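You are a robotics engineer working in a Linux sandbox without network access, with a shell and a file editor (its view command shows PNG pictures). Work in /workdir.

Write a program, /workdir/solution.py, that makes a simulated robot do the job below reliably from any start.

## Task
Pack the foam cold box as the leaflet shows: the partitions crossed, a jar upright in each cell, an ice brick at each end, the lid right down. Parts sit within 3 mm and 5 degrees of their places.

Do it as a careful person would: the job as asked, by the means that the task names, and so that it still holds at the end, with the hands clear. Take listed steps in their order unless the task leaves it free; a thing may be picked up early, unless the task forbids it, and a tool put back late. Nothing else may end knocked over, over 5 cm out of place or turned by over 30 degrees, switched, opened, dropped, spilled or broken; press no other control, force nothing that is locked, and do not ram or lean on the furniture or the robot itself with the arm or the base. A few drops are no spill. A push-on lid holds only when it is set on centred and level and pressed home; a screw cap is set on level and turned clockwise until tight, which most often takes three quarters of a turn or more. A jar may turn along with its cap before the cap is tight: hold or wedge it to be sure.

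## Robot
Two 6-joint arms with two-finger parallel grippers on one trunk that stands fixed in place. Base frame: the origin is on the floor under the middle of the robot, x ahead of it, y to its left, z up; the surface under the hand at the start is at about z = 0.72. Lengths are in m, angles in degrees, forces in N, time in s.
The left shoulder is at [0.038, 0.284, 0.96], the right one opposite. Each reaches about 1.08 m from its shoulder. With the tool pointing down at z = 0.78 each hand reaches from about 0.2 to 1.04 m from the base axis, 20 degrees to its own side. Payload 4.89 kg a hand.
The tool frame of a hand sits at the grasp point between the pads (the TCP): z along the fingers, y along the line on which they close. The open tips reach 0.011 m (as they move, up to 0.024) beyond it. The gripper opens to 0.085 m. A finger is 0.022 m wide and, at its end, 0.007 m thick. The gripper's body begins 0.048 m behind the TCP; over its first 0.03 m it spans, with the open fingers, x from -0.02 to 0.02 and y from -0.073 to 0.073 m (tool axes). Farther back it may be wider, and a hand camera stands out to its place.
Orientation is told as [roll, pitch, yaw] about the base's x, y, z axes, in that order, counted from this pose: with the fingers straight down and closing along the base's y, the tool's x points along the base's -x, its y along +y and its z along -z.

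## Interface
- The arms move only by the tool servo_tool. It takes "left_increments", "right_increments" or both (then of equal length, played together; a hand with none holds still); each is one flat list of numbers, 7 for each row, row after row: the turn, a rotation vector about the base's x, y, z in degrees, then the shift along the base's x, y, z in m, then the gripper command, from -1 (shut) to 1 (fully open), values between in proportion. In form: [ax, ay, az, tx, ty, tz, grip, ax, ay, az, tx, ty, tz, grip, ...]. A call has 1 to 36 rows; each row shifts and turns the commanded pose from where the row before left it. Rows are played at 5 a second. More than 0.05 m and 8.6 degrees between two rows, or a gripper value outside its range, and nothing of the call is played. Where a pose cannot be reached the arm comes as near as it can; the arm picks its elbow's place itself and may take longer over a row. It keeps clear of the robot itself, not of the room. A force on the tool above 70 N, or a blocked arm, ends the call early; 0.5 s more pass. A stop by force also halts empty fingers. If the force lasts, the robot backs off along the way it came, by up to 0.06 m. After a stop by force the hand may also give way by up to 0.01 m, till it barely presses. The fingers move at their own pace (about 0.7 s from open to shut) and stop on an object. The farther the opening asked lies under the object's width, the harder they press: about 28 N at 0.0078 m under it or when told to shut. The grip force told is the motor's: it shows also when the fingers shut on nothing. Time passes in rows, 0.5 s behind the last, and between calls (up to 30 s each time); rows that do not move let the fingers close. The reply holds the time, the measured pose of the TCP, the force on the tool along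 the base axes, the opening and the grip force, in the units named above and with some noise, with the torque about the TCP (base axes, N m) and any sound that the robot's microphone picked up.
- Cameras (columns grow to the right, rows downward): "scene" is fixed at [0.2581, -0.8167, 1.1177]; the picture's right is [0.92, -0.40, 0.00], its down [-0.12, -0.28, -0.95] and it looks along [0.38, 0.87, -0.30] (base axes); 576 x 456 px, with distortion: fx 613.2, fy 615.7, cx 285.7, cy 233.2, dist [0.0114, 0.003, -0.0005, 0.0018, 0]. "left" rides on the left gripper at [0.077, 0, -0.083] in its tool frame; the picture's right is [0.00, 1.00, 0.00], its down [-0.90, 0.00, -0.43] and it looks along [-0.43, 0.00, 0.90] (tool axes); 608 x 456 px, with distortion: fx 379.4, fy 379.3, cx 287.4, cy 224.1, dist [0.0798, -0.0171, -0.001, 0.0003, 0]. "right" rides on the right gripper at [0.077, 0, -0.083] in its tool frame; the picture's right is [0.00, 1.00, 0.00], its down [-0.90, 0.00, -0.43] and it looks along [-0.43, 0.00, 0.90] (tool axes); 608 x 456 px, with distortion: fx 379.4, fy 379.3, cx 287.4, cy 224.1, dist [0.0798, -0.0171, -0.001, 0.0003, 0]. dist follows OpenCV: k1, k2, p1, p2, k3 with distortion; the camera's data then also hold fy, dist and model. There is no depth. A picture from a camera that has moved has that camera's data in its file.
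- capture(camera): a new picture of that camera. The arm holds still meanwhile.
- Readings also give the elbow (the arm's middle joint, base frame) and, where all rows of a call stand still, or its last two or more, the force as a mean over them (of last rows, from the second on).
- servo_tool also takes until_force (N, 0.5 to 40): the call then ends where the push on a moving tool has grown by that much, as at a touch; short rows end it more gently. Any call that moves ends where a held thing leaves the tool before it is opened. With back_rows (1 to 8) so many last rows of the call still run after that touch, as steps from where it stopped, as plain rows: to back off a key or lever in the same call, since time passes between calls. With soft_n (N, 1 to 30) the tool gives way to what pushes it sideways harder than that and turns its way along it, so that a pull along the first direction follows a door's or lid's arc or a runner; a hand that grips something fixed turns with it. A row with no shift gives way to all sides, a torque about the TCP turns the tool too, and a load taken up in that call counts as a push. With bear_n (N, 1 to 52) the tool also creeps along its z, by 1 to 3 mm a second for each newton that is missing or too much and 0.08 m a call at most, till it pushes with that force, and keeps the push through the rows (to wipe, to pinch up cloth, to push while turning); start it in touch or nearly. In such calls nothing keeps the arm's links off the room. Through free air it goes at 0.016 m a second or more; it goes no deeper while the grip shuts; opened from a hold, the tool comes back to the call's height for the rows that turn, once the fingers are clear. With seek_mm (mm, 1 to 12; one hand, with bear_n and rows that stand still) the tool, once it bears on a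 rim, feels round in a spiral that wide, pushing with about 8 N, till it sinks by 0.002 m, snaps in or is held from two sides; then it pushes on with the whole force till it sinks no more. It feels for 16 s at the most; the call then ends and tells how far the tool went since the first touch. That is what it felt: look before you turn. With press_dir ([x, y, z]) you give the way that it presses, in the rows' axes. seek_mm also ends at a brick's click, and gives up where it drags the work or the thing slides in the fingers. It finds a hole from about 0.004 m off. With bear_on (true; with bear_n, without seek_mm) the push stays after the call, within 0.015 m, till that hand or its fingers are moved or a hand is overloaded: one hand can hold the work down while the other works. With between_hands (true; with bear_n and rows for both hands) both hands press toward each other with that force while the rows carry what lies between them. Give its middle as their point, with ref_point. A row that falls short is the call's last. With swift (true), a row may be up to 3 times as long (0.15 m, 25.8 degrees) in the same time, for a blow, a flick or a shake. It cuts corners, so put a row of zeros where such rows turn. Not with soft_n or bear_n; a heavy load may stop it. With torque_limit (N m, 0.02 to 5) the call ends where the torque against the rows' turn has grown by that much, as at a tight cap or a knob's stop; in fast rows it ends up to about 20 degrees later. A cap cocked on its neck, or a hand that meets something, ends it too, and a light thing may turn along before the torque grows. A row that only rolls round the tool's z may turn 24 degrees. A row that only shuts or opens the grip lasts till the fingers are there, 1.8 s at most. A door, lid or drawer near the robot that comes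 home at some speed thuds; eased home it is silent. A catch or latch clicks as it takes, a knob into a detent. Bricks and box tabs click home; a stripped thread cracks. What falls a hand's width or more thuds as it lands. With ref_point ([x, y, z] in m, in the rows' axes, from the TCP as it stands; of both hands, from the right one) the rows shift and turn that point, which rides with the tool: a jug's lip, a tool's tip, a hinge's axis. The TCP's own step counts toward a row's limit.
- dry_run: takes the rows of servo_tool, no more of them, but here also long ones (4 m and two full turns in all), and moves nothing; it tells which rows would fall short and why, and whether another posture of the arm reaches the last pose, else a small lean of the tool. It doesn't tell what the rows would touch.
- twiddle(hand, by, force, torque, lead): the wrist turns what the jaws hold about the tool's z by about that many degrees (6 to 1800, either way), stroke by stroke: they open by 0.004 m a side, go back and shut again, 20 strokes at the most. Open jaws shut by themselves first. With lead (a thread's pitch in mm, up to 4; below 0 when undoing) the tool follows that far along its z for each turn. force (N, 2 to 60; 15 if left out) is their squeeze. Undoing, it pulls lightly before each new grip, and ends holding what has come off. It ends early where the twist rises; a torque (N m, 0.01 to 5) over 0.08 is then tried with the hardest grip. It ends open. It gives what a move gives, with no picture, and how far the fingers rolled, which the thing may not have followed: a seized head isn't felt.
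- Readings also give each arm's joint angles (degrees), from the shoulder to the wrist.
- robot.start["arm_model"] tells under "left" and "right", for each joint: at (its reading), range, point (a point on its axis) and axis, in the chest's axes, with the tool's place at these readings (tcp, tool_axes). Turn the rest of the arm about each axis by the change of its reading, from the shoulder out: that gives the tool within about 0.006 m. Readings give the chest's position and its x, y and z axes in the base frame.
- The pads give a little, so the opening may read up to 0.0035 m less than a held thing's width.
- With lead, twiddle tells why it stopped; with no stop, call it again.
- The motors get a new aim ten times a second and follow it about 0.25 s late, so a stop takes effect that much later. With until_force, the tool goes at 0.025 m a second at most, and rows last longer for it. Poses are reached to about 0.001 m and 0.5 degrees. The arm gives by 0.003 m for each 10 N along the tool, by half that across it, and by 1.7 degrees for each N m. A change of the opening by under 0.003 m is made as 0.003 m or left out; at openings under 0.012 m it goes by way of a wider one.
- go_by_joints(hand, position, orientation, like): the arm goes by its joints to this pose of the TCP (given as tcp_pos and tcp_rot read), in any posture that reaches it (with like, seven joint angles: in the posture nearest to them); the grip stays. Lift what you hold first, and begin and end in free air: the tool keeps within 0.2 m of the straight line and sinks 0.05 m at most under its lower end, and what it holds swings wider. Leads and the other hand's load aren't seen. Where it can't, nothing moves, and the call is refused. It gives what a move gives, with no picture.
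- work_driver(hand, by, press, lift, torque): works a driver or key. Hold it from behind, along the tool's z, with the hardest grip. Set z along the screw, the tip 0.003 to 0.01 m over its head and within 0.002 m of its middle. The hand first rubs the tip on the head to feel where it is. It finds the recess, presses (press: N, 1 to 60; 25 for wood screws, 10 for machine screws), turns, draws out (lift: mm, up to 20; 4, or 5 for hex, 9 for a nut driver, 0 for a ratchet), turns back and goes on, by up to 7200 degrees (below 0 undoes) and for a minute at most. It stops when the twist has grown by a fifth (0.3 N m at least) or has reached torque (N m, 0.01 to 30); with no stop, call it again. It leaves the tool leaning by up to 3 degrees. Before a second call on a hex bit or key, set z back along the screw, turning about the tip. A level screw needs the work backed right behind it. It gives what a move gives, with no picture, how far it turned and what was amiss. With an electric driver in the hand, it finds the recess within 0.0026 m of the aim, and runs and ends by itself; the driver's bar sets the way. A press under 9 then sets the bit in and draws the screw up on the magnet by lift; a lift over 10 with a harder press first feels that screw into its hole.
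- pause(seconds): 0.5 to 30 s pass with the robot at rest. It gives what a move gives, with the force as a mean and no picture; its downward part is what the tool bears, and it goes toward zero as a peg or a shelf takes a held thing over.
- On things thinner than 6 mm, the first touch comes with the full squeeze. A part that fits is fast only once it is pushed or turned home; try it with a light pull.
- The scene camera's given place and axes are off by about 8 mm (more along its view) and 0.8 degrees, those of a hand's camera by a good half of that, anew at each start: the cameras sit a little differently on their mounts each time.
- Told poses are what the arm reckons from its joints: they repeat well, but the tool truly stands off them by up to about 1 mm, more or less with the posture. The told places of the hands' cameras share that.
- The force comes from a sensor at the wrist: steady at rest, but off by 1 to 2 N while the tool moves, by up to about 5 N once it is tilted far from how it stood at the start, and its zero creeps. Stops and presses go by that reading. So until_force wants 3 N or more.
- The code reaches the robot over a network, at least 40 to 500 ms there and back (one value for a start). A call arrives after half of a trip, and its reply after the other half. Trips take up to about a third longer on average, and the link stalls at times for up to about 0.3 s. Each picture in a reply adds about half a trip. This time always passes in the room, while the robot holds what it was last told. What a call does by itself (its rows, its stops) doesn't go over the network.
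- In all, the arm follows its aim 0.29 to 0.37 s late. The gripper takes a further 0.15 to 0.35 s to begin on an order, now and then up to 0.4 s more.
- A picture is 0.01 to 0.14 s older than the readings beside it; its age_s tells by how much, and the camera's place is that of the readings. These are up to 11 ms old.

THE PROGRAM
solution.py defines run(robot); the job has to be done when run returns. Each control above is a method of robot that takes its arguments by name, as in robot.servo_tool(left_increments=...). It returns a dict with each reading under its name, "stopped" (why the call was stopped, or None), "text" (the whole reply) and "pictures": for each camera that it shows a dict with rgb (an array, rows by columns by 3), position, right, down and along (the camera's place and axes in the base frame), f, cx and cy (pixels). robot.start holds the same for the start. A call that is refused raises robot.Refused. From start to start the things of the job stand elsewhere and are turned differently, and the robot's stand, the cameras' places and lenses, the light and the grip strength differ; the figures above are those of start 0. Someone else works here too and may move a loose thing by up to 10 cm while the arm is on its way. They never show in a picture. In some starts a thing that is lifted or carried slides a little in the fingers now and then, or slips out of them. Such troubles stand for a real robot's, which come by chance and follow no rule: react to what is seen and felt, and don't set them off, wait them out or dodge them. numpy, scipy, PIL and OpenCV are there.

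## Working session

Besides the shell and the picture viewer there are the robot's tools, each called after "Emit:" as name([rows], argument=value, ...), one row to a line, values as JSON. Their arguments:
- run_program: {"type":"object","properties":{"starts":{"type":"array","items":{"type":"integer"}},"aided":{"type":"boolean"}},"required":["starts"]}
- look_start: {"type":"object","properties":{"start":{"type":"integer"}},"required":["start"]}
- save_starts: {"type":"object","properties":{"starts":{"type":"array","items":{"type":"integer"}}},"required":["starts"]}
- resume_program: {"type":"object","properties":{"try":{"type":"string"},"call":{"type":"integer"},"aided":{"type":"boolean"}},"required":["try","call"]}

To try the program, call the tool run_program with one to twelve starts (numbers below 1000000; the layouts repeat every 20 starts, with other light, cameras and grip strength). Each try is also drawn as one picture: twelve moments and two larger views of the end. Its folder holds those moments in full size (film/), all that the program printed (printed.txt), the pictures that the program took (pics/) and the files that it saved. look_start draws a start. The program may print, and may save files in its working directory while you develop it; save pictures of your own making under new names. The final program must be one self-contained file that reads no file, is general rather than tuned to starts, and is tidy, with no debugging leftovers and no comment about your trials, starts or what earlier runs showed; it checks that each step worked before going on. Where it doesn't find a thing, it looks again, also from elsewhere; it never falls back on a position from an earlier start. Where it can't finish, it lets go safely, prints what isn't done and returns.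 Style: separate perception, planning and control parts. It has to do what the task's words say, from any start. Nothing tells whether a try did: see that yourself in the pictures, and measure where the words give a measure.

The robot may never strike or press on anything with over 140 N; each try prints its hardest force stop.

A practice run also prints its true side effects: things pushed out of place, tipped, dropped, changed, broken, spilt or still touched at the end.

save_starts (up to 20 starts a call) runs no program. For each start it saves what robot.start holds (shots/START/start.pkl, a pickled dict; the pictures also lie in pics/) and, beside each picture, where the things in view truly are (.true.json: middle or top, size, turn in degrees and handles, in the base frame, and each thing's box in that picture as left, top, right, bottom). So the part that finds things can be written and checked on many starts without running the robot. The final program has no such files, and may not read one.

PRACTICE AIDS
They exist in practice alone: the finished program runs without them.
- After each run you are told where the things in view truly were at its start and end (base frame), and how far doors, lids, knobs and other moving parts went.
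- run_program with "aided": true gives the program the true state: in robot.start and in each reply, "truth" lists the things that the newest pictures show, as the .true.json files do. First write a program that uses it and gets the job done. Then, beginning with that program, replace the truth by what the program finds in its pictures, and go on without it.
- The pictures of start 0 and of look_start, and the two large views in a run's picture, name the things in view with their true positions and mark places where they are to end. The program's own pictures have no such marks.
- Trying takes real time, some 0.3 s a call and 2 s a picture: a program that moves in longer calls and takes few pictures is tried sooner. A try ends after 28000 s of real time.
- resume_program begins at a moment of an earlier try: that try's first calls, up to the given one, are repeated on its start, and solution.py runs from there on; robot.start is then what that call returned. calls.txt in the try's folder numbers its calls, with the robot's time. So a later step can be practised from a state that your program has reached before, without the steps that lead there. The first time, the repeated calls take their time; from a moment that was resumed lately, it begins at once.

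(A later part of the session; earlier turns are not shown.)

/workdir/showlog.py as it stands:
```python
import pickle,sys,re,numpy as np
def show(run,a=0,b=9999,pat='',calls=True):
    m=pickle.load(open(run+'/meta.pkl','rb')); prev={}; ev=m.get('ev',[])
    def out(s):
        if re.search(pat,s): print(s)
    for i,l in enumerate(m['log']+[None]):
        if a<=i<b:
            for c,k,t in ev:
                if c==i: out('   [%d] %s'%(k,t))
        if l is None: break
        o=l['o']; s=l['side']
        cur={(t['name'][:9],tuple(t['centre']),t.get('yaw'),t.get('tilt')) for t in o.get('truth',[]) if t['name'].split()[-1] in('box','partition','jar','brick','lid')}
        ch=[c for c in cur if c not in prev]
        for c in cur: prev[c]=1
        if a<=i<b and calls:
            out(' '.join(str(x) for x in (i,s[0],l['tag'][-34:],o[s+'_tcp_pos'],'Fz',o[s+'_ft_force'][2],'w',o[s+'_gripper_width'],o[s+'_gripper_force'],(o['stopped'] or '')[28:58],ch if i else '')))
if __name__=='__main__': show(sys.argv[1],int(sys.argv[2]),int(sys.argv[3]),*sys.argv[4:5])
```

Emit:
run_program(starts=[35,38,42,43], aided=true)

```text
start 35: the program ran to its end; ended at 555 s after 320 calls; force stops 0; side effects: none; picture: runs/016_start35/film.png
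truly, at the start (base frame, m): foam cold box middle [0.709, -0.042, 0.755], turned -86.0 degrees; short partition middle [0.572, 0.285, 0.754], turned -92.0 degrees; long partition middle [0.624, 0.284, 0.754], turned -92.0 degrees; crab roe jar middle [0.69, -0.254, 0.76], turned -90.0 degrees; crab roe jar middle [0.69, -0.338, 0.76], turned -90.0 degrees; crab roe jar middle [0.608, -0.254, 0.76], turned -90.0 degrees; crab roe jar middle [0.608, -0.338, 0.76], turned -90.0 degrees; blue ice brick middle [0.8, -0.256, 0.759], turned -90.0 degrees; blue ice brick middle [0.8, -0.336, 0.759], turned -90.0 degrees; foam lid middle [0.75, 0.28, 0.759], turned -92.0 degrees; new waybill label middle [0.645, -0.615, 0.795], turned -90.0 degrees; partition rack middle [0.692, 0.282, 0.732], turned -92.0 degrees; label feeder middle [0.671, -0.615, 0.757], turned -90.0 degrees; red tape gun middle [0.704, -0.486, 0.749], turned 2.0 degrees; jar tray middle [0.715, -0.296, 0.727], turned -90.0 degrees
truly, at the end (base frame, m): foam cold box middle [0.713, -0.04, 0.755], turned -84.0 degrees; foam lid middle [0.714, -0.041, 0.812], turned -84.0 degrees; new waybill label middle [0.645, -0.615, 0.795], turned -90.0 degrees; red tape gun middle [0.704, -0.486, 0.749], turned 2.0 degrees; label feeder middle [0.671, -0.615, 0.757], turned -90.0 degrees; partition rack middle [0.69, 0.282, 0.732], turned -92.0 degrees; jar tray middle [0.715, -0.296, 0.727], turned -90.0 degrees
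Setback: the jar slipped out of the fingers.
Setback: the jar slipped out of the fingers.
Setback: the jar slipped out of the fingers.
Done: the box is packed and the lid is right down.

start 38: the program ran to its end; ended at 768 s after 408 calls; force stops 0; side effects: none; picture: runs/016_start38/film.png
truly, at the start (base frame, m): foam cold box middle [0.738, 0.055, 0.755], turned -109.0 degrees; short partition middle [0.615, 0.394, 0.754], turned -92.0 degrees; long partition middle [0.667, 0.392, 0.754], turned -92.0 degrees; crab roe jar middle [0.709, -0.163, 0.76], turned -93.0 degrees; crab roe jar middle [0.705, -0.247, 0.76], turned -93.0 degrees; crab roe jar middle [0.627, -0.159, 0.76], turned -93.0 degrees; crab roe jar middle [0.623, -0.243, 0.76], turned -93.0 degrees; blue ice brick middle [0.819, -0.171, 0.759], turned -93.0 degrees; blue ice brick middle [0.814, -0.251, 0.759], turned -93.0 degrees; foam lid middle [0.793, 0.387, 0.759], turned -92.0 degrees; new waybill label middle [0.695, -0.515, 0.795], turned -90.0 degrees; red tape gun middle [0.753, -0.386, 0.749], turned 2.0 degrees; label feeder middle [0.721, -0.515, 0.757], turned -90.0 degrees; jar tray middle [0.732, -0.207, 0.727], turned -93.0 degrees; partition rack middle [0.735, 0.389, 0.732], turned -92.0 degrees
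truly, at the end (base frame, m): foam cold box middle [0.739, 0.061, 0.755], turned -111.0 degrees; foam lid middle [0.739, 0.06, 0.812], turned -111.0 degrees; new waybill label middle [0.695, -0.515, 0.795], turned -90.0 degrees; label feeder middle [0.721, -0.515, 0.757], turned -90.0 degrees; partition rack middle [0.735, 0.389, 0.732], turned -92.0 degrees; red tape gun middle [0.753, -0.386, 0.749], turned 2.0 degrees
Setback: the jar slipped out of the fingers.
Setback: the jar slipped out of the fingers.
Setback: the jar slipped out of the fingers.
Done: the box is packed and the lid is right down.

start 42: the program ran to its end; ended at 1798 s after 862 calls; force stops 0; side effects: cold ice2 was dropped, not set down; picture: runs/016_start42/film.png
truly, at the start (base frame, m): foam cold box middle [0.742, -0.091, 0.755], turned -91.0 degrees; short partition middle [0.629, 0.254, 0.754], turned -91.0 degrees; long partition middle [0.681, 0.253, 0.754], turned -91.0 degrees; crab roe jar middle [0.724, -0.301, 0.76], turned -84.0 degrees; crab roe jar middle [0.733, -0.385, 0.76], turned -84.0 degrees; crab roe jar middle [0.643, -0.31, 0.76], turned -84.0 degrees; crab roe jar middle [0.652, -0.393, 0.76], turned -84.0 degrees; blue ice brick middle [0.834, -0.292, 0.759], turned -84.0 degrees; blue ice brick middle [0.842, -0.371, 0.759], turned -84.0 degrees; foam lid middle [0.807, 0.251, 0.759], turned -91.0 degrees; partition rack middle [0.749, 0.252, 0.732], turned -91.0 degrees; jar tray middle [0.754, -0.34, 0.727], turned -84.0 degrees; red tape gun middle [0.753, -0.536, 0.749], turned 2.0 degrees; new waybill label middle [0.695, -0.665, 0.795], turned -90.0 degrees; label feeder middle [0.721, -0.665, 0.757], turned -90.0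 degrees
truly, at the end (base frame, m): foam cold box middle [0.742, -0.092, 0.755], turned -90.0 degrees; short partition middle [0.742, -0.091, 0.759], turned 180.0 degrees; long partition middle [0.742, -0.091, 0.759], turned -90.0 degrees; crab roe jar middle [0.712, -0.057, 0.77], turned -84.0 degrees; crab roe jar middle [0.711, -0.127, 0.77], turned -84.0 degrees; crab roe jar middle [0.774, -0.057, 0.77], turned -24.0 degrees; crab roe jar middle [0.773, -0.127, 0.77], turned -84.0 degrees; blue ice brick middle [0.744, -0.001, 0.769], turned -90.0 degrees; blue ice brick middle [0.84, -0.371, 0.743], turned -83.0 degrees; foam lid middle [0.807, 0.251, 0.759], turned -91.0 degrees; new waybill label middle [0.695, -0.665, 0.795], turned -90.0 degrees
Setback: the jar slipped out of the fingers.
Setback: the ice brick slipped out of the fingers.
Setback: the ice brick slipped out of the fingers.
Setback: no ice brick is to be seen within reach.
Setback: the fingers met something on the way to the fallen ice brick.
Setback: no ice brick is to be seen within reach.
Not in place: ice brick, lid.

start 43: the program ran to its end; ended at 1082 s after 538 calls; force stops 0; side effects: none; picture: runs/016_start43/film.png
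truly, at the start (base frame, m): foam cold box middle [0.75, 0.06, 0.755], turned -90.0 degrees; short partition middle [0.627, 0.384, 0.754], turned -91.0 degrees; long partition middle [0.679, 0.383, 0.754], turned -91.0 degrees; crab roe jar middle [0.702, -0.145, 0.76], turned -94.0 degrees; crab roe jar middle [0.696, -0.228, 0.76], turned -94.0 degrees; crab roe jar middle [0.62, -0.139, 0.76], turned -94.0 degrees; crab roe jar middle [0.614, -0.223, 0.76], turned -94.0 degrees; blue ice brick middle [0.811, -0.154, 0.759], turned -94.0 degrees; blue ice brick middle [0.806, -0.234, 0.759], turned -94.0 degrees; foam lid middle [0.841, 0.386, 0.759], turned 164.0 degrees; new waybill label middle [0.695, -0.515, 0.795], turned -90.0 degrees; red tape gun middle [0.753, -0.386, 0.749], turned 2.0 degrees; label feeder middle [0.721, -0.515, 0.757], turned -90.0 degrees; jar tray middle [0.724, -0.188, 0.727], turned -94.0 degrees
truly, at the end (base frame, m): foam cold box middle [0.751, 0.059, 0.755], turned -90.0 degrees; foam lid middle [0.751, 0.058, 0.812], turned 90.0 degrees; new waybill label middle [0.695, -0.515, 0.795], turned -90.0 degrees; label feeder middle [0.721, -0.515, 0.757], turned -90.0 degrees; partition rack middle [0.747, 0.382, 0.732], turned -91.0 degrees; red tape gun middle [0.753, -0.396, 0.749], turned -3.0 degrees
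Setback: the jar slipped out of the fingers.
Setback: the jar slipped out of the fingers.
Setback: the ice brick slipped out of the fingers.
Setback: the ice brick does not go in.
Setback: the fingers met something on the way to the fallen ice brick.
Done: the box is packed and the lid is right down.
```

```bash
cd /workdir && python3 summ.py 016 && for s in 35 38 42 43; do echo == $s; python3 showlog.py runs/016_start$s 0 9999 'fallen |pickup|handover |PRINT|dry|CRASH' | cut -c1-190; done
```

```text
016_start35  | reseats 1 clings 0 ['25 0.8429']
016_start38  | reseats 0 clings 0 ['25 0.8433']
016_start42  | reseats 0 clings 0 []
016_start43  | reseats 1 clings 0 ['25 0.8428']
== 35
   [38] PRINT Setback-dropper jar insert/move/play/servo_tool 3 16
   [38] PRINT Setback: the jar slipped out of the fingers.
   [43] PRINT Setback-dropper jar insert/move/play/servo_tool 7 11
   [43] PRINT Setback: the jar slipped out of the fingers.
   [52] PRINT Setback-dropper jar take/rise/move/play/servo_tool 3 8
   [52] PRINT Setback: the jar slipped out of the fingers.
   [94] PRINT Done: the box is packed and the lid is right down.
== 38
   [31] PRINT Setback-dropper jar insert/move/play/servo_tool 9 18
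   [31] PRINT Setback: the jar slipped out of the fingers.
   [34] fallen fit_fallen jar m881 s0.44 [0.754 0.008 0.798] tilt 62 ('err', array([-1.,  0., -1.]), 59)
   [37] fallen retrieve/fit_fallen jar m1307 s0.52 [0.755 0.008 0.799] tilt 60 ('err', array([-0., -0., -0.]), 59)
   [37] pickup right lean 15 twist -19 slant 75 0.05 0.068 [ 0.003 -0.011  0.042]
   [37] handover right slant 0 twists 90 0 0.047 0.056 [-0.    -0.     0.051]
   [37] dry left hand would fall short: row 1 (row 1: the arm would meet the other arm; short by 0.243 m and 14.0 degrees; no clear posture reaches the last pose 
   [37] dry left hand would fall short: row 1 (row 1: the arm would meet the other arm; short by 0.115 m and 8.0 degrees; no clear posture reaches the last pose f
   [37] dry left hand would fall short: row 1 (row 1: the arm would meet the other arm; short by 0.174 m and 22.0 degrees; no clear posture reaches the last pose 
   [37] dry left hand would fall short: row 1 (row 1: the arm would meet the other arm; short by 0.175 m and 23.0 degrees; no clear posture reaches the last pose 
   [37] dry left hand would fall short: row 1 (row 1: the arm would meet the other arm; short by 0.171 m and 32.0 degrees; no clear posture reaches the last pose 
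   [37] dry left hand would fall short: row 1 (row 1: the arm would meet the other arm; short by 0.175 m and 33.0 degrees; no clear posture reaches the last pose 
   [37] dry left hand would fall short: row 1 (row 1: the arm would meet the other arm; short by 0.17 m and 45.0 degrees; no clear posture reaches the last pose f
   [37] dry left hand would fall short: row 1 (row 1: the arm would meet the other arm; short by 0.176 m and 47.0 degrees; no clear posture reaches the last pose 
   [50] PRINT Setback-dropper jar take/rise/move/play/servo_tool 4 8
   [50] PRINT Setback: the jar slipped out of the fingers.
   [56] PRINT Setback-dropper jar insert/move/play/servo_tool 2 12
   [56] PRINT Setback: the jar slipped out of the fingers.
   [59] fallen fit_fallen jar m463 s0.57 [ 0.609 -0.069  0.743] tilt 90 ('err', array([-1., -1., -2.]), 90)
   [66] fallen fit_fallen jar m457 s0.55 [ 0.61  -0.07   0.743] tilt 90 ('err', array([-0., -2., -2.]), 90)
   [75] fallen fit_fallen jar m439 s0.53 [ 0.61  -0.069  0.744] tilt 90 ('err', array([-0., -1., -1.]), 90)
   [76] fallen take/sightings/fit_fallen jar m340 s0.41 [ 0.609 -0.067  0.744] tilt 88 ('err', array([-1.,  1., -1.]), 90)
   [79] fallen take/sightings/retrieve/fit_fallen jar m1085 s0.46 [ 0.61  -0.068  0.745] tilt 92 ('err', array([-0.,  0., -0.]), 90)
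   [79] pickup right lean 14 twist -46 slant 105 0.05 0.068 [-0.003  0.003  0.013]
   [79] handover right slant 0 twists -90 -0 0.05 0.068 [0.    0.    0.033]
   [79] dry left hand would fall short: row 1 (row 1: the arm would meet the other arm; short by 0.091 m and 7.0 degrees; no clear posture reaches the last pose f
   [79] dry left hand would fall short: row 1 (row 1: the arm would meet the other arm; short by 0.066 m and 20.0 degrees; no clear posture reaches the last pose 
   [79] dry left hand would fall short: row 1 (row 1: the arm would meet the other arm; short by 0.068 m and 20.0 degrees; no clear posture reaches the last pose 
   [79] dry left hand would fall short: row 1 (row 1: the arm would meet the other arm; short by 0.068 m and 25.0 degrees; no clear posture reaches the last pose 
   [79] dry left hand would fall short: row 1 (row 1: the arm would meet the other arm; short by 0.064 m and 23.0 degrees; no clear posture reaches the last pose 
   [88] dry right hand would fall short: row 2 (row 2: joint 3 at its end (1 is at the shoulder); short by 0.019 m and 1.0 degrees; another posture of the arm rea
   [105] PRINT Done: the box is packed and the lid is right down.
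== 42
   [30] PRINT Setback-dropper jar insert/move/play/servo_tool 7 15
   [30] PRINT Setback: the jar slipped out of the fingers.
   [33] fallen fit_fallen jar m2028 s0.66 [ 0.747 -0.083  0.82 ] tilt 0 ('err', array([-0., -0., -0.]), 0)
   [36] fallen retrieve/fit_fallen jar m1737 s0.69 [ 0.746 -0.084  0.819] tilt 1 ('err', array([-1., -1., -1.]), 0)
   [36] pickup left lean 1 twist -1 slant 0 0.05 0.068 [-0.    -0.     0.015]
   [36] dry left hand would fall short: row 1 (row 1: joint 3 at its end (1 is at the shoulder); short by 0.041 m and 7.0 degrees; no clear posture reaches the la
   [36] dry left hand would fall short: row 1 (row 1: joint 3 at its end (1 is at the shoulder); short by 0.044 m and 7.0 degrees; no clear posture reaches the la
   [36] dry left hand would fall short: row 1 (row 1: joint 3 at its end (1 is at the shoulder); short by 0.044 m and 23.0 degrees; no clear posture reaches the l
   [36] dry left hand would fall short: row 1 (row 1: joint 3 at its end (1 is at the shoulder); short by 0.039 m and 20.0 degrees; no clear posture reaches the l
   [36] dry left hand would fall short: row 1 (row 1: joint 3 at its end (1 is at the shoulder); short by 0.043 m and 2.0 degrees; no clear posture reaches the la
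   [36] dry left hand would fall short: row 1 (row 1: joint 3 at its end (1 is at the shoulder); short by 0.043 m and 3.0 degrees; no clear posture reaches the la
   [70] PRINT Setback-dropper ice brick insert/move/play/servo_tool 0 16
   [70] PRINT Setback: the ice brick slipped out of the fingers.
   [73] fallen fit_fallen ice brick m963 s0.63 [ 0.835 -0.286  0.757] tilt 175 ('err', array([-2.,  0., -2.]), 0)
   [75] PRINT Setback-dropper ice brick insert/move/play/servo_tool 2 19
   [75] PRINT Setback: the ice brick slipped out of the fingers.
   [78] fallen fit_fallen ice brick m1184 s0.74 [ 0.838 -0.298  0.755] tilt 154 ('err', array([  1., -10.,  -4.]), 0)
   [85] fallen fit_fallen ice brick m340 s0.41 [ 0.768 -0.272  0.826] tilt 80 ('err', array([-70., 109.,  89.]), 90)
   [86] fallen take/sightings/fit_fallen ice brick m1537 s0.77 [ 0.831 -0.376  0.747] tilt 94 ('err', array([-7.,  5., 10.]), 90)
   [89] fallen take/sightings/retrieve/fit_fallen ice brick m3350 s0.56 [ 0.837 -0.379  0.737] tilt 93 ('err', array([-1.,  2.,  0.]), 90)
   [89] dry left hand would fall short: row 1, 2 (row 1: joint 3 at its end (1 is at the shoulder); short by 0.235 m and 1.0 degrees; no clear posture reaches the
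   [89] dry left hand would fall short: row 1, 2 (row 1: joint 3 at its end (1 is at the shoulder); short by 0.27 m and 1.0 degrees; no clear posture reaches the 
   [89] dry left hand would fall short: row 1, 2 (row 1: joint 3 at its end (1 is at the shoulder); short by 0.223 m and 1.0 degrees; no clear posture reaches the
   [89] dry left hand would fall short: row 1, 2 (row 1: joint 3 at its end (1 is at the shoulder); short by 0.284 m and 1.0 degrees; no clear posture reaches the
   [89] dry left hand would fall short: row 1, 2 (row 1: the arm would meet the other arm; short by 0.209 m and 3.0 degrees; no clear posture reaches the last pos
   [89] dry left hand would fall short: row 1, 2 (row 1: joint 3 at its end (1 is at the shoulder); short by 0.221 m and 3.0 degrees; no clear posture reaches the
   [89] dry left hand would fall short: row 1, 2 (row 1: joint 3 at its end (1 is at the shoulder); short by 0.282 m and 5.0 degrees; no clear posture reaches the
   [89] dry left hand would fall short: row 1, 2 (row 1: joint 3 at its end (1 is at the shoulder); short by 0.317 m and 6.0 degrees; no clear posture reaches the
   [89] pickup right lean 3 twist -2 slant 90 0.066 0.084 [-0.023 -0.005  0.033]
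   [90] fallen take/sightings/fit_fallen ice brick m884 s0.56 [ 0.754 -0.359  0.853] tilt 109 ('err', array([-87.,  12., 111.]), 91)
   [93] fallen take/sightings/retrieve/fit_fallen ice brick m2288 s0.76 [ 0.843 -0.371  0.741] tilt 96 ('err', array([ 2., -0., -1.]), 91)
   [93] pickup right lean 8 twist 90 slant 90 0.066 0.084 [-0.04   0.012  0.033]
   [93] handover right slant 0 twists -0 0 0.026 0.044 [0.02  0.    0.034]
   [93] dry left hand would fall short: row 1 (row 1: joint 3 at its end (1 is at the shoulder); short by 0.099 m and 4.0 degrees; no clear posture reaches the la
   [93] dry left hand would fall short: row 1 (row 1: joint 3 at its end (1 is at the shoulder); short by 0.169 m and 26.0 degrees; no clear posture reaches the l
   [93] dry left hand would fall short: row 1 (row 1: joint 3 at its end (1 is at the shoulder); short by 0.116 m and 22.0 degrees; no clear posture reaches the l
   [93] dry left hand would fall short: row 1, 2 (row 1: joint 3 at its end (1 is at the shoulder); short by 0.065 m and 44.0 degrees; no clear posture reaches th
   [93] dry left hand would fall short: row 1, 2 (row 1: joint 3 at its end (1 is at the shoulder); short by 0.042 m and 35.0 degrees; no clear posture reaches th
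   [95] fallen take/sightings/fit_fallen ice brick m1330 s0.65 [ 0.777 -0.246  0.856] tilt 83 ('err', array([-33.,  62., 119.]), 90)
   [98] fallen take/sightings/retrieve/fit_fallen ice brick m2206 s0.72 [ 0.81  -0.306  0.738] tilt 98 ('err', array([-0.,  2.,  1.]), 90)
   [98] dry left hand would fall short: row 1, 2 (row 1: the arm would meet the other arm; short by 0.28 m and 5.0 degrees; no clear posture reaches the last pose
   [98] dry left hand would fall short: row 1, 2 (row 1: the arm would meet the other arm; short by 0.288 m and 5.0 degrees; no clear posture reaches the last pos
   [98] dry left hand would fall short: row 1, 2 (row 1: the arm would meet the other arm; short by 0.28 m and 5.0 degrees; no clear posture reaches the last pose
   [98] pickup right lean 8 twist 11 slant 90 0.066 0.084 [-0.04  -0.005  0.033]
   [99] fallen take/sightings/fit_fallen ice brick m1074 s0.72 [ 0.845 -0.367  0.742] tilt 94 ('err', array([3., 1., 0.]), 91)
   [102] fallen take/sightings/retrieve/fit_fallen ice brick m4592 s0.75 [ 0.845 -0.369  0.741] tilt 91 ('err', array([ 3., -1., -1.]), 91)
   [102] pickup right lean 5 twist 90 slant 90 0.066 0.084 [ 0.023 -0.012  0.033]
   [102] handover right slant 0 twists -0 0 0.026 0.044 [-0.04   0.     0.034]
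   [102] dry left hand would fall short: row 1 (row 1: joint 3 at its end (1 is at the shoulder); short by 0.119 m and 6.0 degrees; no clear posture reaches the la
   [102] dry left hand would fall short: row 1 (row 1: joint 3 at its end (1 is at the shoulder); short by 0.18 m and 28.0 degrees; no clear posture reaches the la
   [102] dry left hand would fall short: row 1 (row 1: joint 3 at its end (1 is at the shoulder); short by 0.126 m and 25.0 degrees; no clear posture reaches the l
   [102] dry left hand would fall short: row 1, 2 (row 1: joint 3 at its end (1 is at the shoulder); short by 0.067 m and 48.0 degrees; no clear posture reaches th
   [102] dry left hand would fall short: row 1, 2 (row 1: joint 3 at its end (1 is at the shoulder); short by 0.044 m and 40.0 degrees; no clear posture reaches th
   [105] fallen take/sightings/fit_fallen ice brick m778 s0.61 [ 0.697 -0.25   0.839] tilt 63 ('err', array([-38.,  80., 102.]), 90)
   [108] fallen take/sightings/retrieve/fit_fallen ice brick m1783 s0.58 [ 0.738 -0.33   0.737] tilt 94 ('err', array([ 3.,  0., -0.]), 90)
   [108] pickup right lean 4 twist 85 slant 90 0.066 0.084 [-0.023 -0.005  0.033]
   [108] handover right slant 0 twists -0 0 0.026 0.044 [0.04  0.    0.021]
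   [108] dry left hand would fall short: row 1 (row 1: joint 3 at its end (1 is at the shoulder); short by 0.047 m and 2.0 degrees; no clear posture reaches the la
   [108] dry left hand would fall short: row 1 (row 1: the arm would meet the other arm; short by 0.161 m and 25.0 degrees; no clear posture reaches the last pose 
   [108] dry left hand would fall short: row 1 (row 1: the arm would meet the other arm; short by 0.116 m and 22.0 degrees; no clear posture reaches the last pose 
   [108] dry left hand would fall short: row 1, 2 (row 1: joint 3 at its end (1 is at the shoulder); short by 0.064 m and 36.0 degrees; no clear posture reaches th
   [108] dry left hand would fall short: row 1, 2 (row 1: joint 3 at its end (1 is at the shoulder); short by 0.041 m and 26.0 degrees; no clear posture reaches th
   [112] fallen take/sightings/fit_fallen ice brick m913 s0.72 [ 0.719 -0.421  0.74 ] tilt 93 ('err', array([ 6.,  0., -6.]), 87)
   [115] fallen take/sightings/retrieve/fit_fallen ice brick m4605 s0.73 [ 0.715 -0.42   0.745] tilt 87 ('err', array([ 2.,  1., -1.]), 87)
   [115] pickup right lean 8 twist 119 slant 90 0.066 0.084 [-0.02   0.012  0.033]
   [115] handover right slant 0 twists -0 15 0.026 0.044 [0.04  0.    0.034]
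   [115] dry left hand would fall short: row 1 (row 1: joint 3 at its end (1 is at the shoulder); short by 0.112 m and 6.0 degrees; no clear posture reaches the la
   [115] dry left hand would fall short: row 1 (row 1: joint 3 at its end (1 is at the shoulder); short by 0.182 m and 28.0 degrees; no clear posture reaches the l
   [115] dry left hand would fall short: row 1 (row 1: joint 3 at its end (1 is at the shoulder); short by 0.127 m and 25.0 degrees; no clear posture reaches the l
   [115] dry left hand would fall short: row 1, 2 (row 1: joint 3 at its end (1 is at the shoulder); short by 0.066 m and 50.0 degrees; no clear posture reaches th
   [115] dry left hand would fall short: row 1, 2 (row 1: joint 3 at its end (1 is at the shoulder); short by 0.042 m and 40.0 degrees; no clear posture reaches th
   [122] PRINT Setback: no ice brick is to be seen within reach.
   [125] fallen fit_fallen ice brick m598 s0.63 [ 0.807 -0.3    0.786] tilt 97 ('err', array([-36.,  44.,  49.]), 90)
   [126] fallen take/sightings/fit_fallen ice brick m1457 s0.73 [ 0.842 -0.341  0.742] tilt 94 ('err', array([-1.,  3.,  5.]), 90)
   [129] fallen take/sightings/retrieve/fit_fallen ice brick m4038 s0.68 [ 0.846 -0.343  0.736] tilt 89 ('err', array([ 3.,  1., -1.]), 90)
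   [129] pickup right lean 1 twist 130 slant 90 0.066 0.084 [-0.023  0.005  0.033]
   [129] handover right slant 0 twists -0 0 0.026 0.044 [0.04  0.    0.034]
   [129] dry left hand would fall short: row 1 (row 1: joint 3 at its end (1 is at the shoulder); short by 0.119 m and 6.0 degrees; no clear posture reaches the la
   [129] dry left hand would fall short: row 1 (row 1: joint 3 at its end (1 is at the shoulder); short by 0.181 m and 28.0 degrees; no clear posture reaches the l
   [129] dry left hand would fall short: row 1 (row 1: joint 3 at its end (1 is at the shoulder); short by 0.127 m and 25.0 degrees; no clear posture reaches the l
< truncated lines 128-145 >
...h
   [143] fallen take/sightings/fit_fallen ice brick m1279 s0.60 [ 0.629 -0.362  0.85 ] tilt 81 ('err', array([-54.,  18., 113.]), 90)
   [146] fallen take/sightings/retrieve/fit_fallen ice brick m1885 s0.60 [ 0.683 -0.377  0.737] tilt 91 ('err', array([-0.,  3., -0.]), 90)
   [146] dry left hand would fall short: row 1, 2 (row 1: the arm would meet the other arm; short by 0.187 m and 0.0 degrees; no clear posture reaches the last pos
   [146] dry left hand would fall short: row 1, 2 (row 1: the arm would meet the other arm; short by 0.175 m and 0.0 degrees; no clear posture reaches the last pos
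   [146] dry left hand would fall short: row 1, 2 (row 1: the arm would meet the other arm; short by 0.217 m and 0.0 degrees; no clear posture reaches the last pos
   [146] dry left hand would fall short: row 1, 2 (row 1: the arm would meet the other arm; short by 0.171 m and 0.0 degrees; no clear posture reaches the last pos
   [146] dry left hand would fall short: row 1, 2 (row 1: the arm would meet the other arm; short by 0.228 m and 4.0 degrees; no clear posture reaches the last pos
   [146] dry left hand would fall short: row 1, 2 (row 1: the arm would meet the other arm; short by 0.211 m and 3.0 degrees; no clear posture reaches the last pos
   [146] dry left hand would fall short: row 1, 2 (row 1: the arm would meet the other arm; short by 0.171 m and 4.0 degrees; no clear posture reaches the last pos
   [146] dry left hand would fall short: row 1, 2 (row 1: the arm would meet the other arm; short by 0.187 m and 0.0 degrees; no clear posture reaches the last pos
   [146] pickup right lean 1 twist -0 slant 90 0.066 0.084 [-0.023 -0.005  0.033]
   [147] fallen take/sightings/fit_fallen ice brick m742 s0.69 [ 0.821 -0.304  0.816] tilt 120 ('err', array([-20.,  68.,  73.]), 91)
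   [150] fallen take/sightings/retrieve/fit_fallen ice brick m3036 s0.79 [ 0.843 -0.372  0.743] tilt 92 ('err', array([ 2., -0., -0.]), 91)
   [150] pickup right lean 6 twist 91 slant 90 0.066 0.084 [-0.023  0.012  0.033]
   [150] handover right slant 0 twists -0 0 0.026 0.044 [0.04  0.    0.034]
   [150] dry left hand would fall short: row 1 (row 1: joint 3 at its end (1 is at the shoulder); short by 0.118 m and 6.0 degrees; no clear posture reaches the la
   [150] dry left hand would fall short: row 1 (row 1: joint 3 at its end (1 is at the shoulder); short by 0.18 m and 28.0 degrees; no clear posture reaches the la
   [150] dry left hand would fall short: row 1 (row 1: joint 3 at its end (1 is at the shoulder); short by 0.126 m and 25.0 degrees; no clear posture reaches the l
   [150] dry left hand would fall short: row 1, 2 (row 1: joint 3 at its end (1 is at the shoulder); short by 0.067 m and 48.0 degrees; no clear posture reaches th
   [150] dry left hand would fall short: row 1, 2 (row 1: joint 3 at its end (1 is at the shoulder); short by 0.043 m and 39.0 degrees; no clear posture reaches th
   [152] fallen take/sightings/fit_fallen ice brick m1077 s0.71 [ 0.777 -0.338  0.746] tilt 93 ('err', array([-6., -1.,  9.]), 90)
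   [155] fallen take/sightings/retrieve/fit_fallen ice brick m3213 s0.54 [ 0.782 -0.334  0.736] tilt 91 ('err', array([-1.,  3., -1.]), 90)
   [155] dry left hand would fall short: row 1, 2 (row 1: the arm would meet the other arm; short by 0.203 m and 6.0 degrees; no clear posture reaches the last pos
   [155] dry left hand would fall short: row 1, 2 (row 1: the arm would meet the other arm; short by 0.191 m and 7.0 degrees; no clear posture reaches the last pos
   [155] dry left hand would fall short: row 1, 2 (row 1: the arm would meet the other arm; short by 0.208 m and 7.0 degrees; no clear posture reaches the last pos
   [155] dry left hand would fall short: row 1, 2 (row 1: the arm would meet the other arm; short by 0.181 m and 6.0 degrees; no clear posture reaches the last pos
   [155] dry left hand would fall short: row 1, 2 (row 1: joint 3 at its end (1 is at the shoulder); short by 0.187 m and 7.0 degrees; no clear posture reaches the
   [155] dry left hand would fall short: row 1, 2 (row 1: joint 3 at its end (1 is at the shoulder); short by 0.203 m and 8.0 degrees; no clear posture reaches the
   [155] dry left hand would fall short: row 1, 2 (row 1: the arm would meet the other arm; short by 0.223 m and 8.0 degrees; no clear posture reaches the last pos
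   [155] dry left hand would fall short: row 1, 2 (row 1: the arm would meet the other arm; short by 0.206 m and 8.0 degrees; no clear posture reaches the last pos
   [155] pickup right lean 1 twist 29 slant 90 0.066 0.084 [0.023 0.005 0.033]
   [156] fallen take/sightings/fit_fallen ice brick m614 s0.65 [ 0.771 -0.27   0.859] tilt 69 ('err', array([-71.,  99., 117.]), 91)
   [159] fallen take/sightings/retrieve/fit_fallen ice brick m2117 s0.78 [ 0.844 -0.369  0.742] tilt 97 ('err', array([ 2., -0.,  0.]), 91)
   [159] pickup right lean 8 twist 92 slant 90 0.066 0.084 [-0.04   0.012  0.033]
   [159] handover right slant 0 twists -0 0 0.026 0.044 [0.02  0.    0.034]
   [159] dry left hand would fall short: row 1 (row 1: joint 3 at its end (1 is at the shoulder); short by 0.098 m and 4.0 degrees; no clear posture reaches the la
   [159] dry left hand would fall short: row 1 (row 1: joint 3 at its end (1 is at the shoulder); short by 0.169 m and 26.0 degrees; no clear posture reaches the l
   [159] dry left hand would fall short: row 1 (row 1: joint 3 at its end (1 is at the shoulder); short by 0.116 m and 22.0 degrees; no clear posture reaches the l
   [159] dry left hand would fall short: row 1, 2 (row 1: joint 3 at its end (1 is at the shoulder); short by 0.065 m and 44.0 degrees; no clear posture reaches th
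   [159] dry left hand would fall short: row 1, 2 (row 1: joint 3 at its end (1 is at the shoulder); short by 0.042 m and 35.0 degrees; no clear posture reaches th
   [161] fallen take/sightings/fit_fallen ice brick m504 s0.65 [ 0.795 -0.257  0.824] tilt 97 ('err', array([-40.,  80.,  87.]), 90)
   [164] fallen take/sightings/retrieve/fit_fallen ice brick m2716 s0.78 [ 0.834 -0.335  0.739] tilt 95 ('err', array([-1.,  2.,  2.]), 90)
   [164] dry left hand would fall short: row 1, 2 (row 1: the arm would meet the other arm; short by 0.303 m and 13.0 degrees; no clear posture reaches the last po
   [164] dry left hand would fall short: row 1, 2 (row 1: the arm would meet the other arm; short by 0.285 m and 13.0 degrees; no clear posture reaches the last po
   [164] dry left hand would fall short: row 1, 2 (row 1: the arm would meet the other arm; short by 0.309 m and 14.0 degrees; no clear posture reaches the last po
   [164] dry left hand would fall short: row 1, 2 (row 1: the arm would meet the other arm; short by 0.277 m and 13.0 degrees; no clear posture reaches the last po
   [164] dry left hand would fall short: row 1, 2 (row 1: the arm would meet the other arm; short by 0.324 m and 15.0 degrees; no clear posture reaches the last po
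   [164] dry left hand would fall short: row 1, 2 (row 1: the arm would meet the other arm; short by 0.304 m and 15.0 degrees; no clear posture reaches the last po
   [164] dry left hand would fall short: row 1, 2 (row 1: the arm would meet the other arm; short by 0.276 m and 13.0 degrees; no clear posture reaches the last po
   [164] dry left hand would fall short: row 1, 2 (row 1: joint 3 at its end (1 is at the shoulder); short by 0.251 m and 12.0 degrees; no clear posture reaches th
   [164] pickup right lean 5 twist 38 slant 90 0.066 0.084 [0.023 0.005 0.033]
   [166] fallen take/sightings/fit_fallen ice brick m667 s0.59 [ 0.684 -0.357  0.877] tilt 75 ('err', array([-156.,   14.,  134.]), 91)
   [170] fallen take/sightings/fit_fallen ice brick m100 s0.71 [ 0.716 -0.279  0.854] tilt 116 ('err', array([-124.,   92.,  111.]), 91)
   [175] PRINT Setback: no ice brick is to be seen within reach.
   [175] PRINT Not in place: ice brick, lid.
== 43
   [44] PRINT Setback-dropper jar insert/move/play/servo_tool 2 17
   [44] PRINT Setback: the jar slipped out of the fingers.
   [49] PRINT Setback-dropper jar insert/move/play/servo_tool 9 13
   [49] PRINT Setback: the jar slipped out of the fingers.
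   [62] PRINT Setback-dropper ice brick insert/move/play/servo_tool 0 19
   [62] PRINT Setback: the ice brick slipped out of the fingers.
   [79] PRINT Setback: the ice brick does not go in.
   [95] fallen take/sightings/fit_fallen ice brick m1538 s0.80 [ 0.795 -0.283  0.751] tilt 94 ('err', array([-2.,  2.,  4.]), 90)
   [98] fallen take/sightings/retrieve/fit_fallen ice brick m2062 s0.34 [ 0.796 -0.283  0.746] tilt 96 ('err', array([-1.,  2., -1.]), 90)
   [99] fallen take/sightings/fit_fallen ice brick m1454 s0.66 [ 0.793 -0.284  0.755] tilt 90 ('err', array([-4.,  1.,  8.]), 90)
   [102] fallen take/sightings/retrieve/fit_fallen ice brick m2030 s0.34 [ 0.796 -0.283  0.747] tilt 100 ('err', array([-1.,  2.,  0.]), 90)
   [103] fallen take/sightings/fit_fallen ice brick m1105 s0.78 [ 0.801 -0.29   0.738] tilt 86 ('err', array([ 4., -5., -9.]), 90)
   [106] fallen take/sightings/retrieve/fit_fallen ice brick m2578 s0.38 [ 0.797 -0.283  0.747] tilt 97 ('err', array([-0.,  2., -0.]), 90)
   [107] fallen take/sightings/fit_fallen ice brick m957 s0.65 [ 0.728 -0.199  0.872] tilt 104 ('err', array([-69.,  86., 125.]), 90)
   [110] fallen take/sightings/retrieve/fit_fallen ice brick m2060 s0.73 [ 0.796 -0.283  0.749] tilt 96 ('err', array([-1.,  2.,  2.]), 90)
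   [110] dry left hand would fall short: row 1, 2 (row 1: the arm would meet the other arm; short by 0.334 m and 3.0 degrees; no clear posture reaches the last pos
   [110] dry left hand would fall short: row 1, 2 (row 1: the arm would meet the other arm; short by 0.314 m and 3.0 degrees; no clear posture reaches the last pos
   [110] dry left hand would fall short: row 1, 2 (row 1: the arm would meet the other arm; short by 0.336 m and 3.0 degrees; no clear posture reaches the last pos
   [110] dry left hand would fall short: row 1, 2 (row 1: the arm would meet the other arm; short by 0.307 m and 3.0 degrees; no clear posture reaches the last pos
   [110] dry left hand would fall short: row 1, 2 (row 1: the arm would meet the other arm; short by 0.3 m and 6.0 degrees; no clear posture reaches the last pose 
   [110] dry left hand would fall short: row 1, 2 (row 1: the arm would meet the other arm; short by 0.326 m and 7.0 degrees; no clear posture reaches the last pos
   [110] dry left hand would fall short: row 1, 2 (row 1: the arm would meet the other arm; short by 0.334 m and 3.0 degrees; no clear posture reaches the last pos
   [110] dry left hand would fall short: row 1, 2 (row 1: the arm would meet the other arm; short by 0.314 m and 3.0 degrees; no clear posture reaches the last pos
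   [110] pickup right lean 6 twist -6 slant 90 0.066 0.084 [-0.023  0.012  0.033]
   [110] PRINT Setback: the fingers met something on the way to the fallen ice brick.
   [114] fallen take/sightings/fit_fallen ice brick m1525 s0.81 [ 0.796 -0.284  0.747] tilt 90 ('err', array([-1.,  1., -0.]), 90)
   [117] fallen take/sightings/retrieve/fit_fallen ice brick m2222 s0.35 [ 0.796 -0.283  0.747] tilt 97 ('err', array([-1.,  2.,  0.]), 90)
   [118] fallen take/sightings/fit_fallen ice brick m1467 s0.66 [ 0.792 -0.284  0.758] tilt 89 ('err', array([-5.,  1., 11.]), 90)
   [121] fallen take/sightings/retrieve/fit_fallen ice brick m1939 s0.33 [ 0.796 -0.283  0.746] tilt 97 ('err', array([-1.,  2., -1.]), 90)
   [122] fallen take/sightings/fit_fallen ice brick m1046 s0.62 [ 0.719 -0.202  0.888] tilt 112 ('err', array([-78.,  83., 141.]), 90)
   [125] fallen take/sightings/retrieve/fit_fallen ice brick m1905 s0.73 [ 0.796 -0.283  0.75 ] tilt 93 ('err', array([-1.,  2.,  3.]), 90)
   [125] dry left hand would fall short: row 1, 2 (row 1: the arm would meet the other arm; short by 0.32 m and 2.0 degrees; no clear posture reaches the last pose
   [125] dry left hand would fall short: row 1, 2 (row 1: the arm would meet the other arm; short by 0.327 m and 2.0 degrees; no clear posture reaches the last pos
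   [125] dry left hand would fall short: row 1, 2 (row 1: the arm would meet the other arm; short by 0.304 m and 5.0 degrees; no clear posture reaches the last pos
   [125] dry left hand would fall short: row 1, 2 (row 1: the arm would meet the other arm; short by 0.328 m and 6.0 degrees; no clear posture reaches the last pos
   [125] dry left hand would fall short: row 1, 2 (row 1: the arm would meet the other arm; short by 0.312 m and 3.0 degrees; no clear posture reaches the last pos
   [125] dry left hand would fall short: row 1, 2 (row 1: the arm would meet the other arm; short by 0.303 m and 2.0 degrees; no clear posture reaches the last pos
   [125] dry left hand would fall short: row 1, 2 (row 1: the arm would meet the other arm; short by 0.31 m and 8.0 degrees; no clear posture reaches the last pose
   [125] dry left hand would fall short: row 1, 2 (row 1: the arm would meet the other arm; short by 0.277 m and 6.0 degrees; no clear posture reaches the last pos
   [125] pickup right lean 4 twist -6 slant 90 0.066 0.084 [-0.023 -0.012  0.033]
   [126] fallen take/sightings/fit_fallen ice brick m1037 s0.74 [ 0.808 -0.237  0.74 ] tilt 96 ('err', array([ 4., -2., -3.]), 90)
   [129] fallen take/sightings/retrieve/fit_fallen ice brick m3676 s0.59 [ 0.806 -0.236  0.742] tilt 89 ('err', array([ 2., -1., -1.]), 90)
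   [129] pickup right lean 6 twist 90 slant 90 0.066 0.084 [ 0.023 -0.012  0.033]
   [129] handover right slant 0 twists -0 0 0.026 0.044 [-0.04   0.     0.034]
   [129] dry left hand would fall short: row 1 (row 1: joint 3 at its end (1 is at the shoulder); short by 0.109 m and 34.0 degrees; no clear posture reaches the l
   [129] dry left hand would fall short: row 1 (row 1: joint 3 at its end (1 is at the shoulder); short by 0.099 m and 30.0 degrees; no clear posture reaches the l
   [129] dry left hand would fall short: row 1, 2 (row 1: joint 3 at its end (1 is at the shoulder); short by 0.024 m and 32.0 degrees; no clear posture reaches th
   [129] dry left hand would fall short: row 1, 2 (row 1: joint 3 at its end (1 is at the shoulder); short by 0.016 m and 21.0 degrees; another posture of the arm 
   [131] fallen take/sightings/fit_fallen ice brick m1173 s0.54 [ 0.767 -0.088  0.869] tilt 80 ('err', array([-28.,  64., 132.]), 90)
   [134] fallen take/sightings/retrieve/fit_fallen ice brick m1858 s0.67 [ 0.795 -0.155  0.74 ] tilt 87 ('err', array([-0., -3.,  3.]), 90)
   [134] pickup right lean 3 twist 14 slant 90 0.066 0.084 [0.023 0.005 0.033]
   [134] handover right slant 0 twists -0 0 0.026 0.044 [-0.04   0.     0.021]
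   [134] dry left hand would fall short: row 1 (row 1: joint 3 at its end (1 is at the shoulder); short by 0.044 m and 14.0 degrees; no clear posture reaches the l
   [145] PRINT Done: the box is packed and the lid is right down.
```

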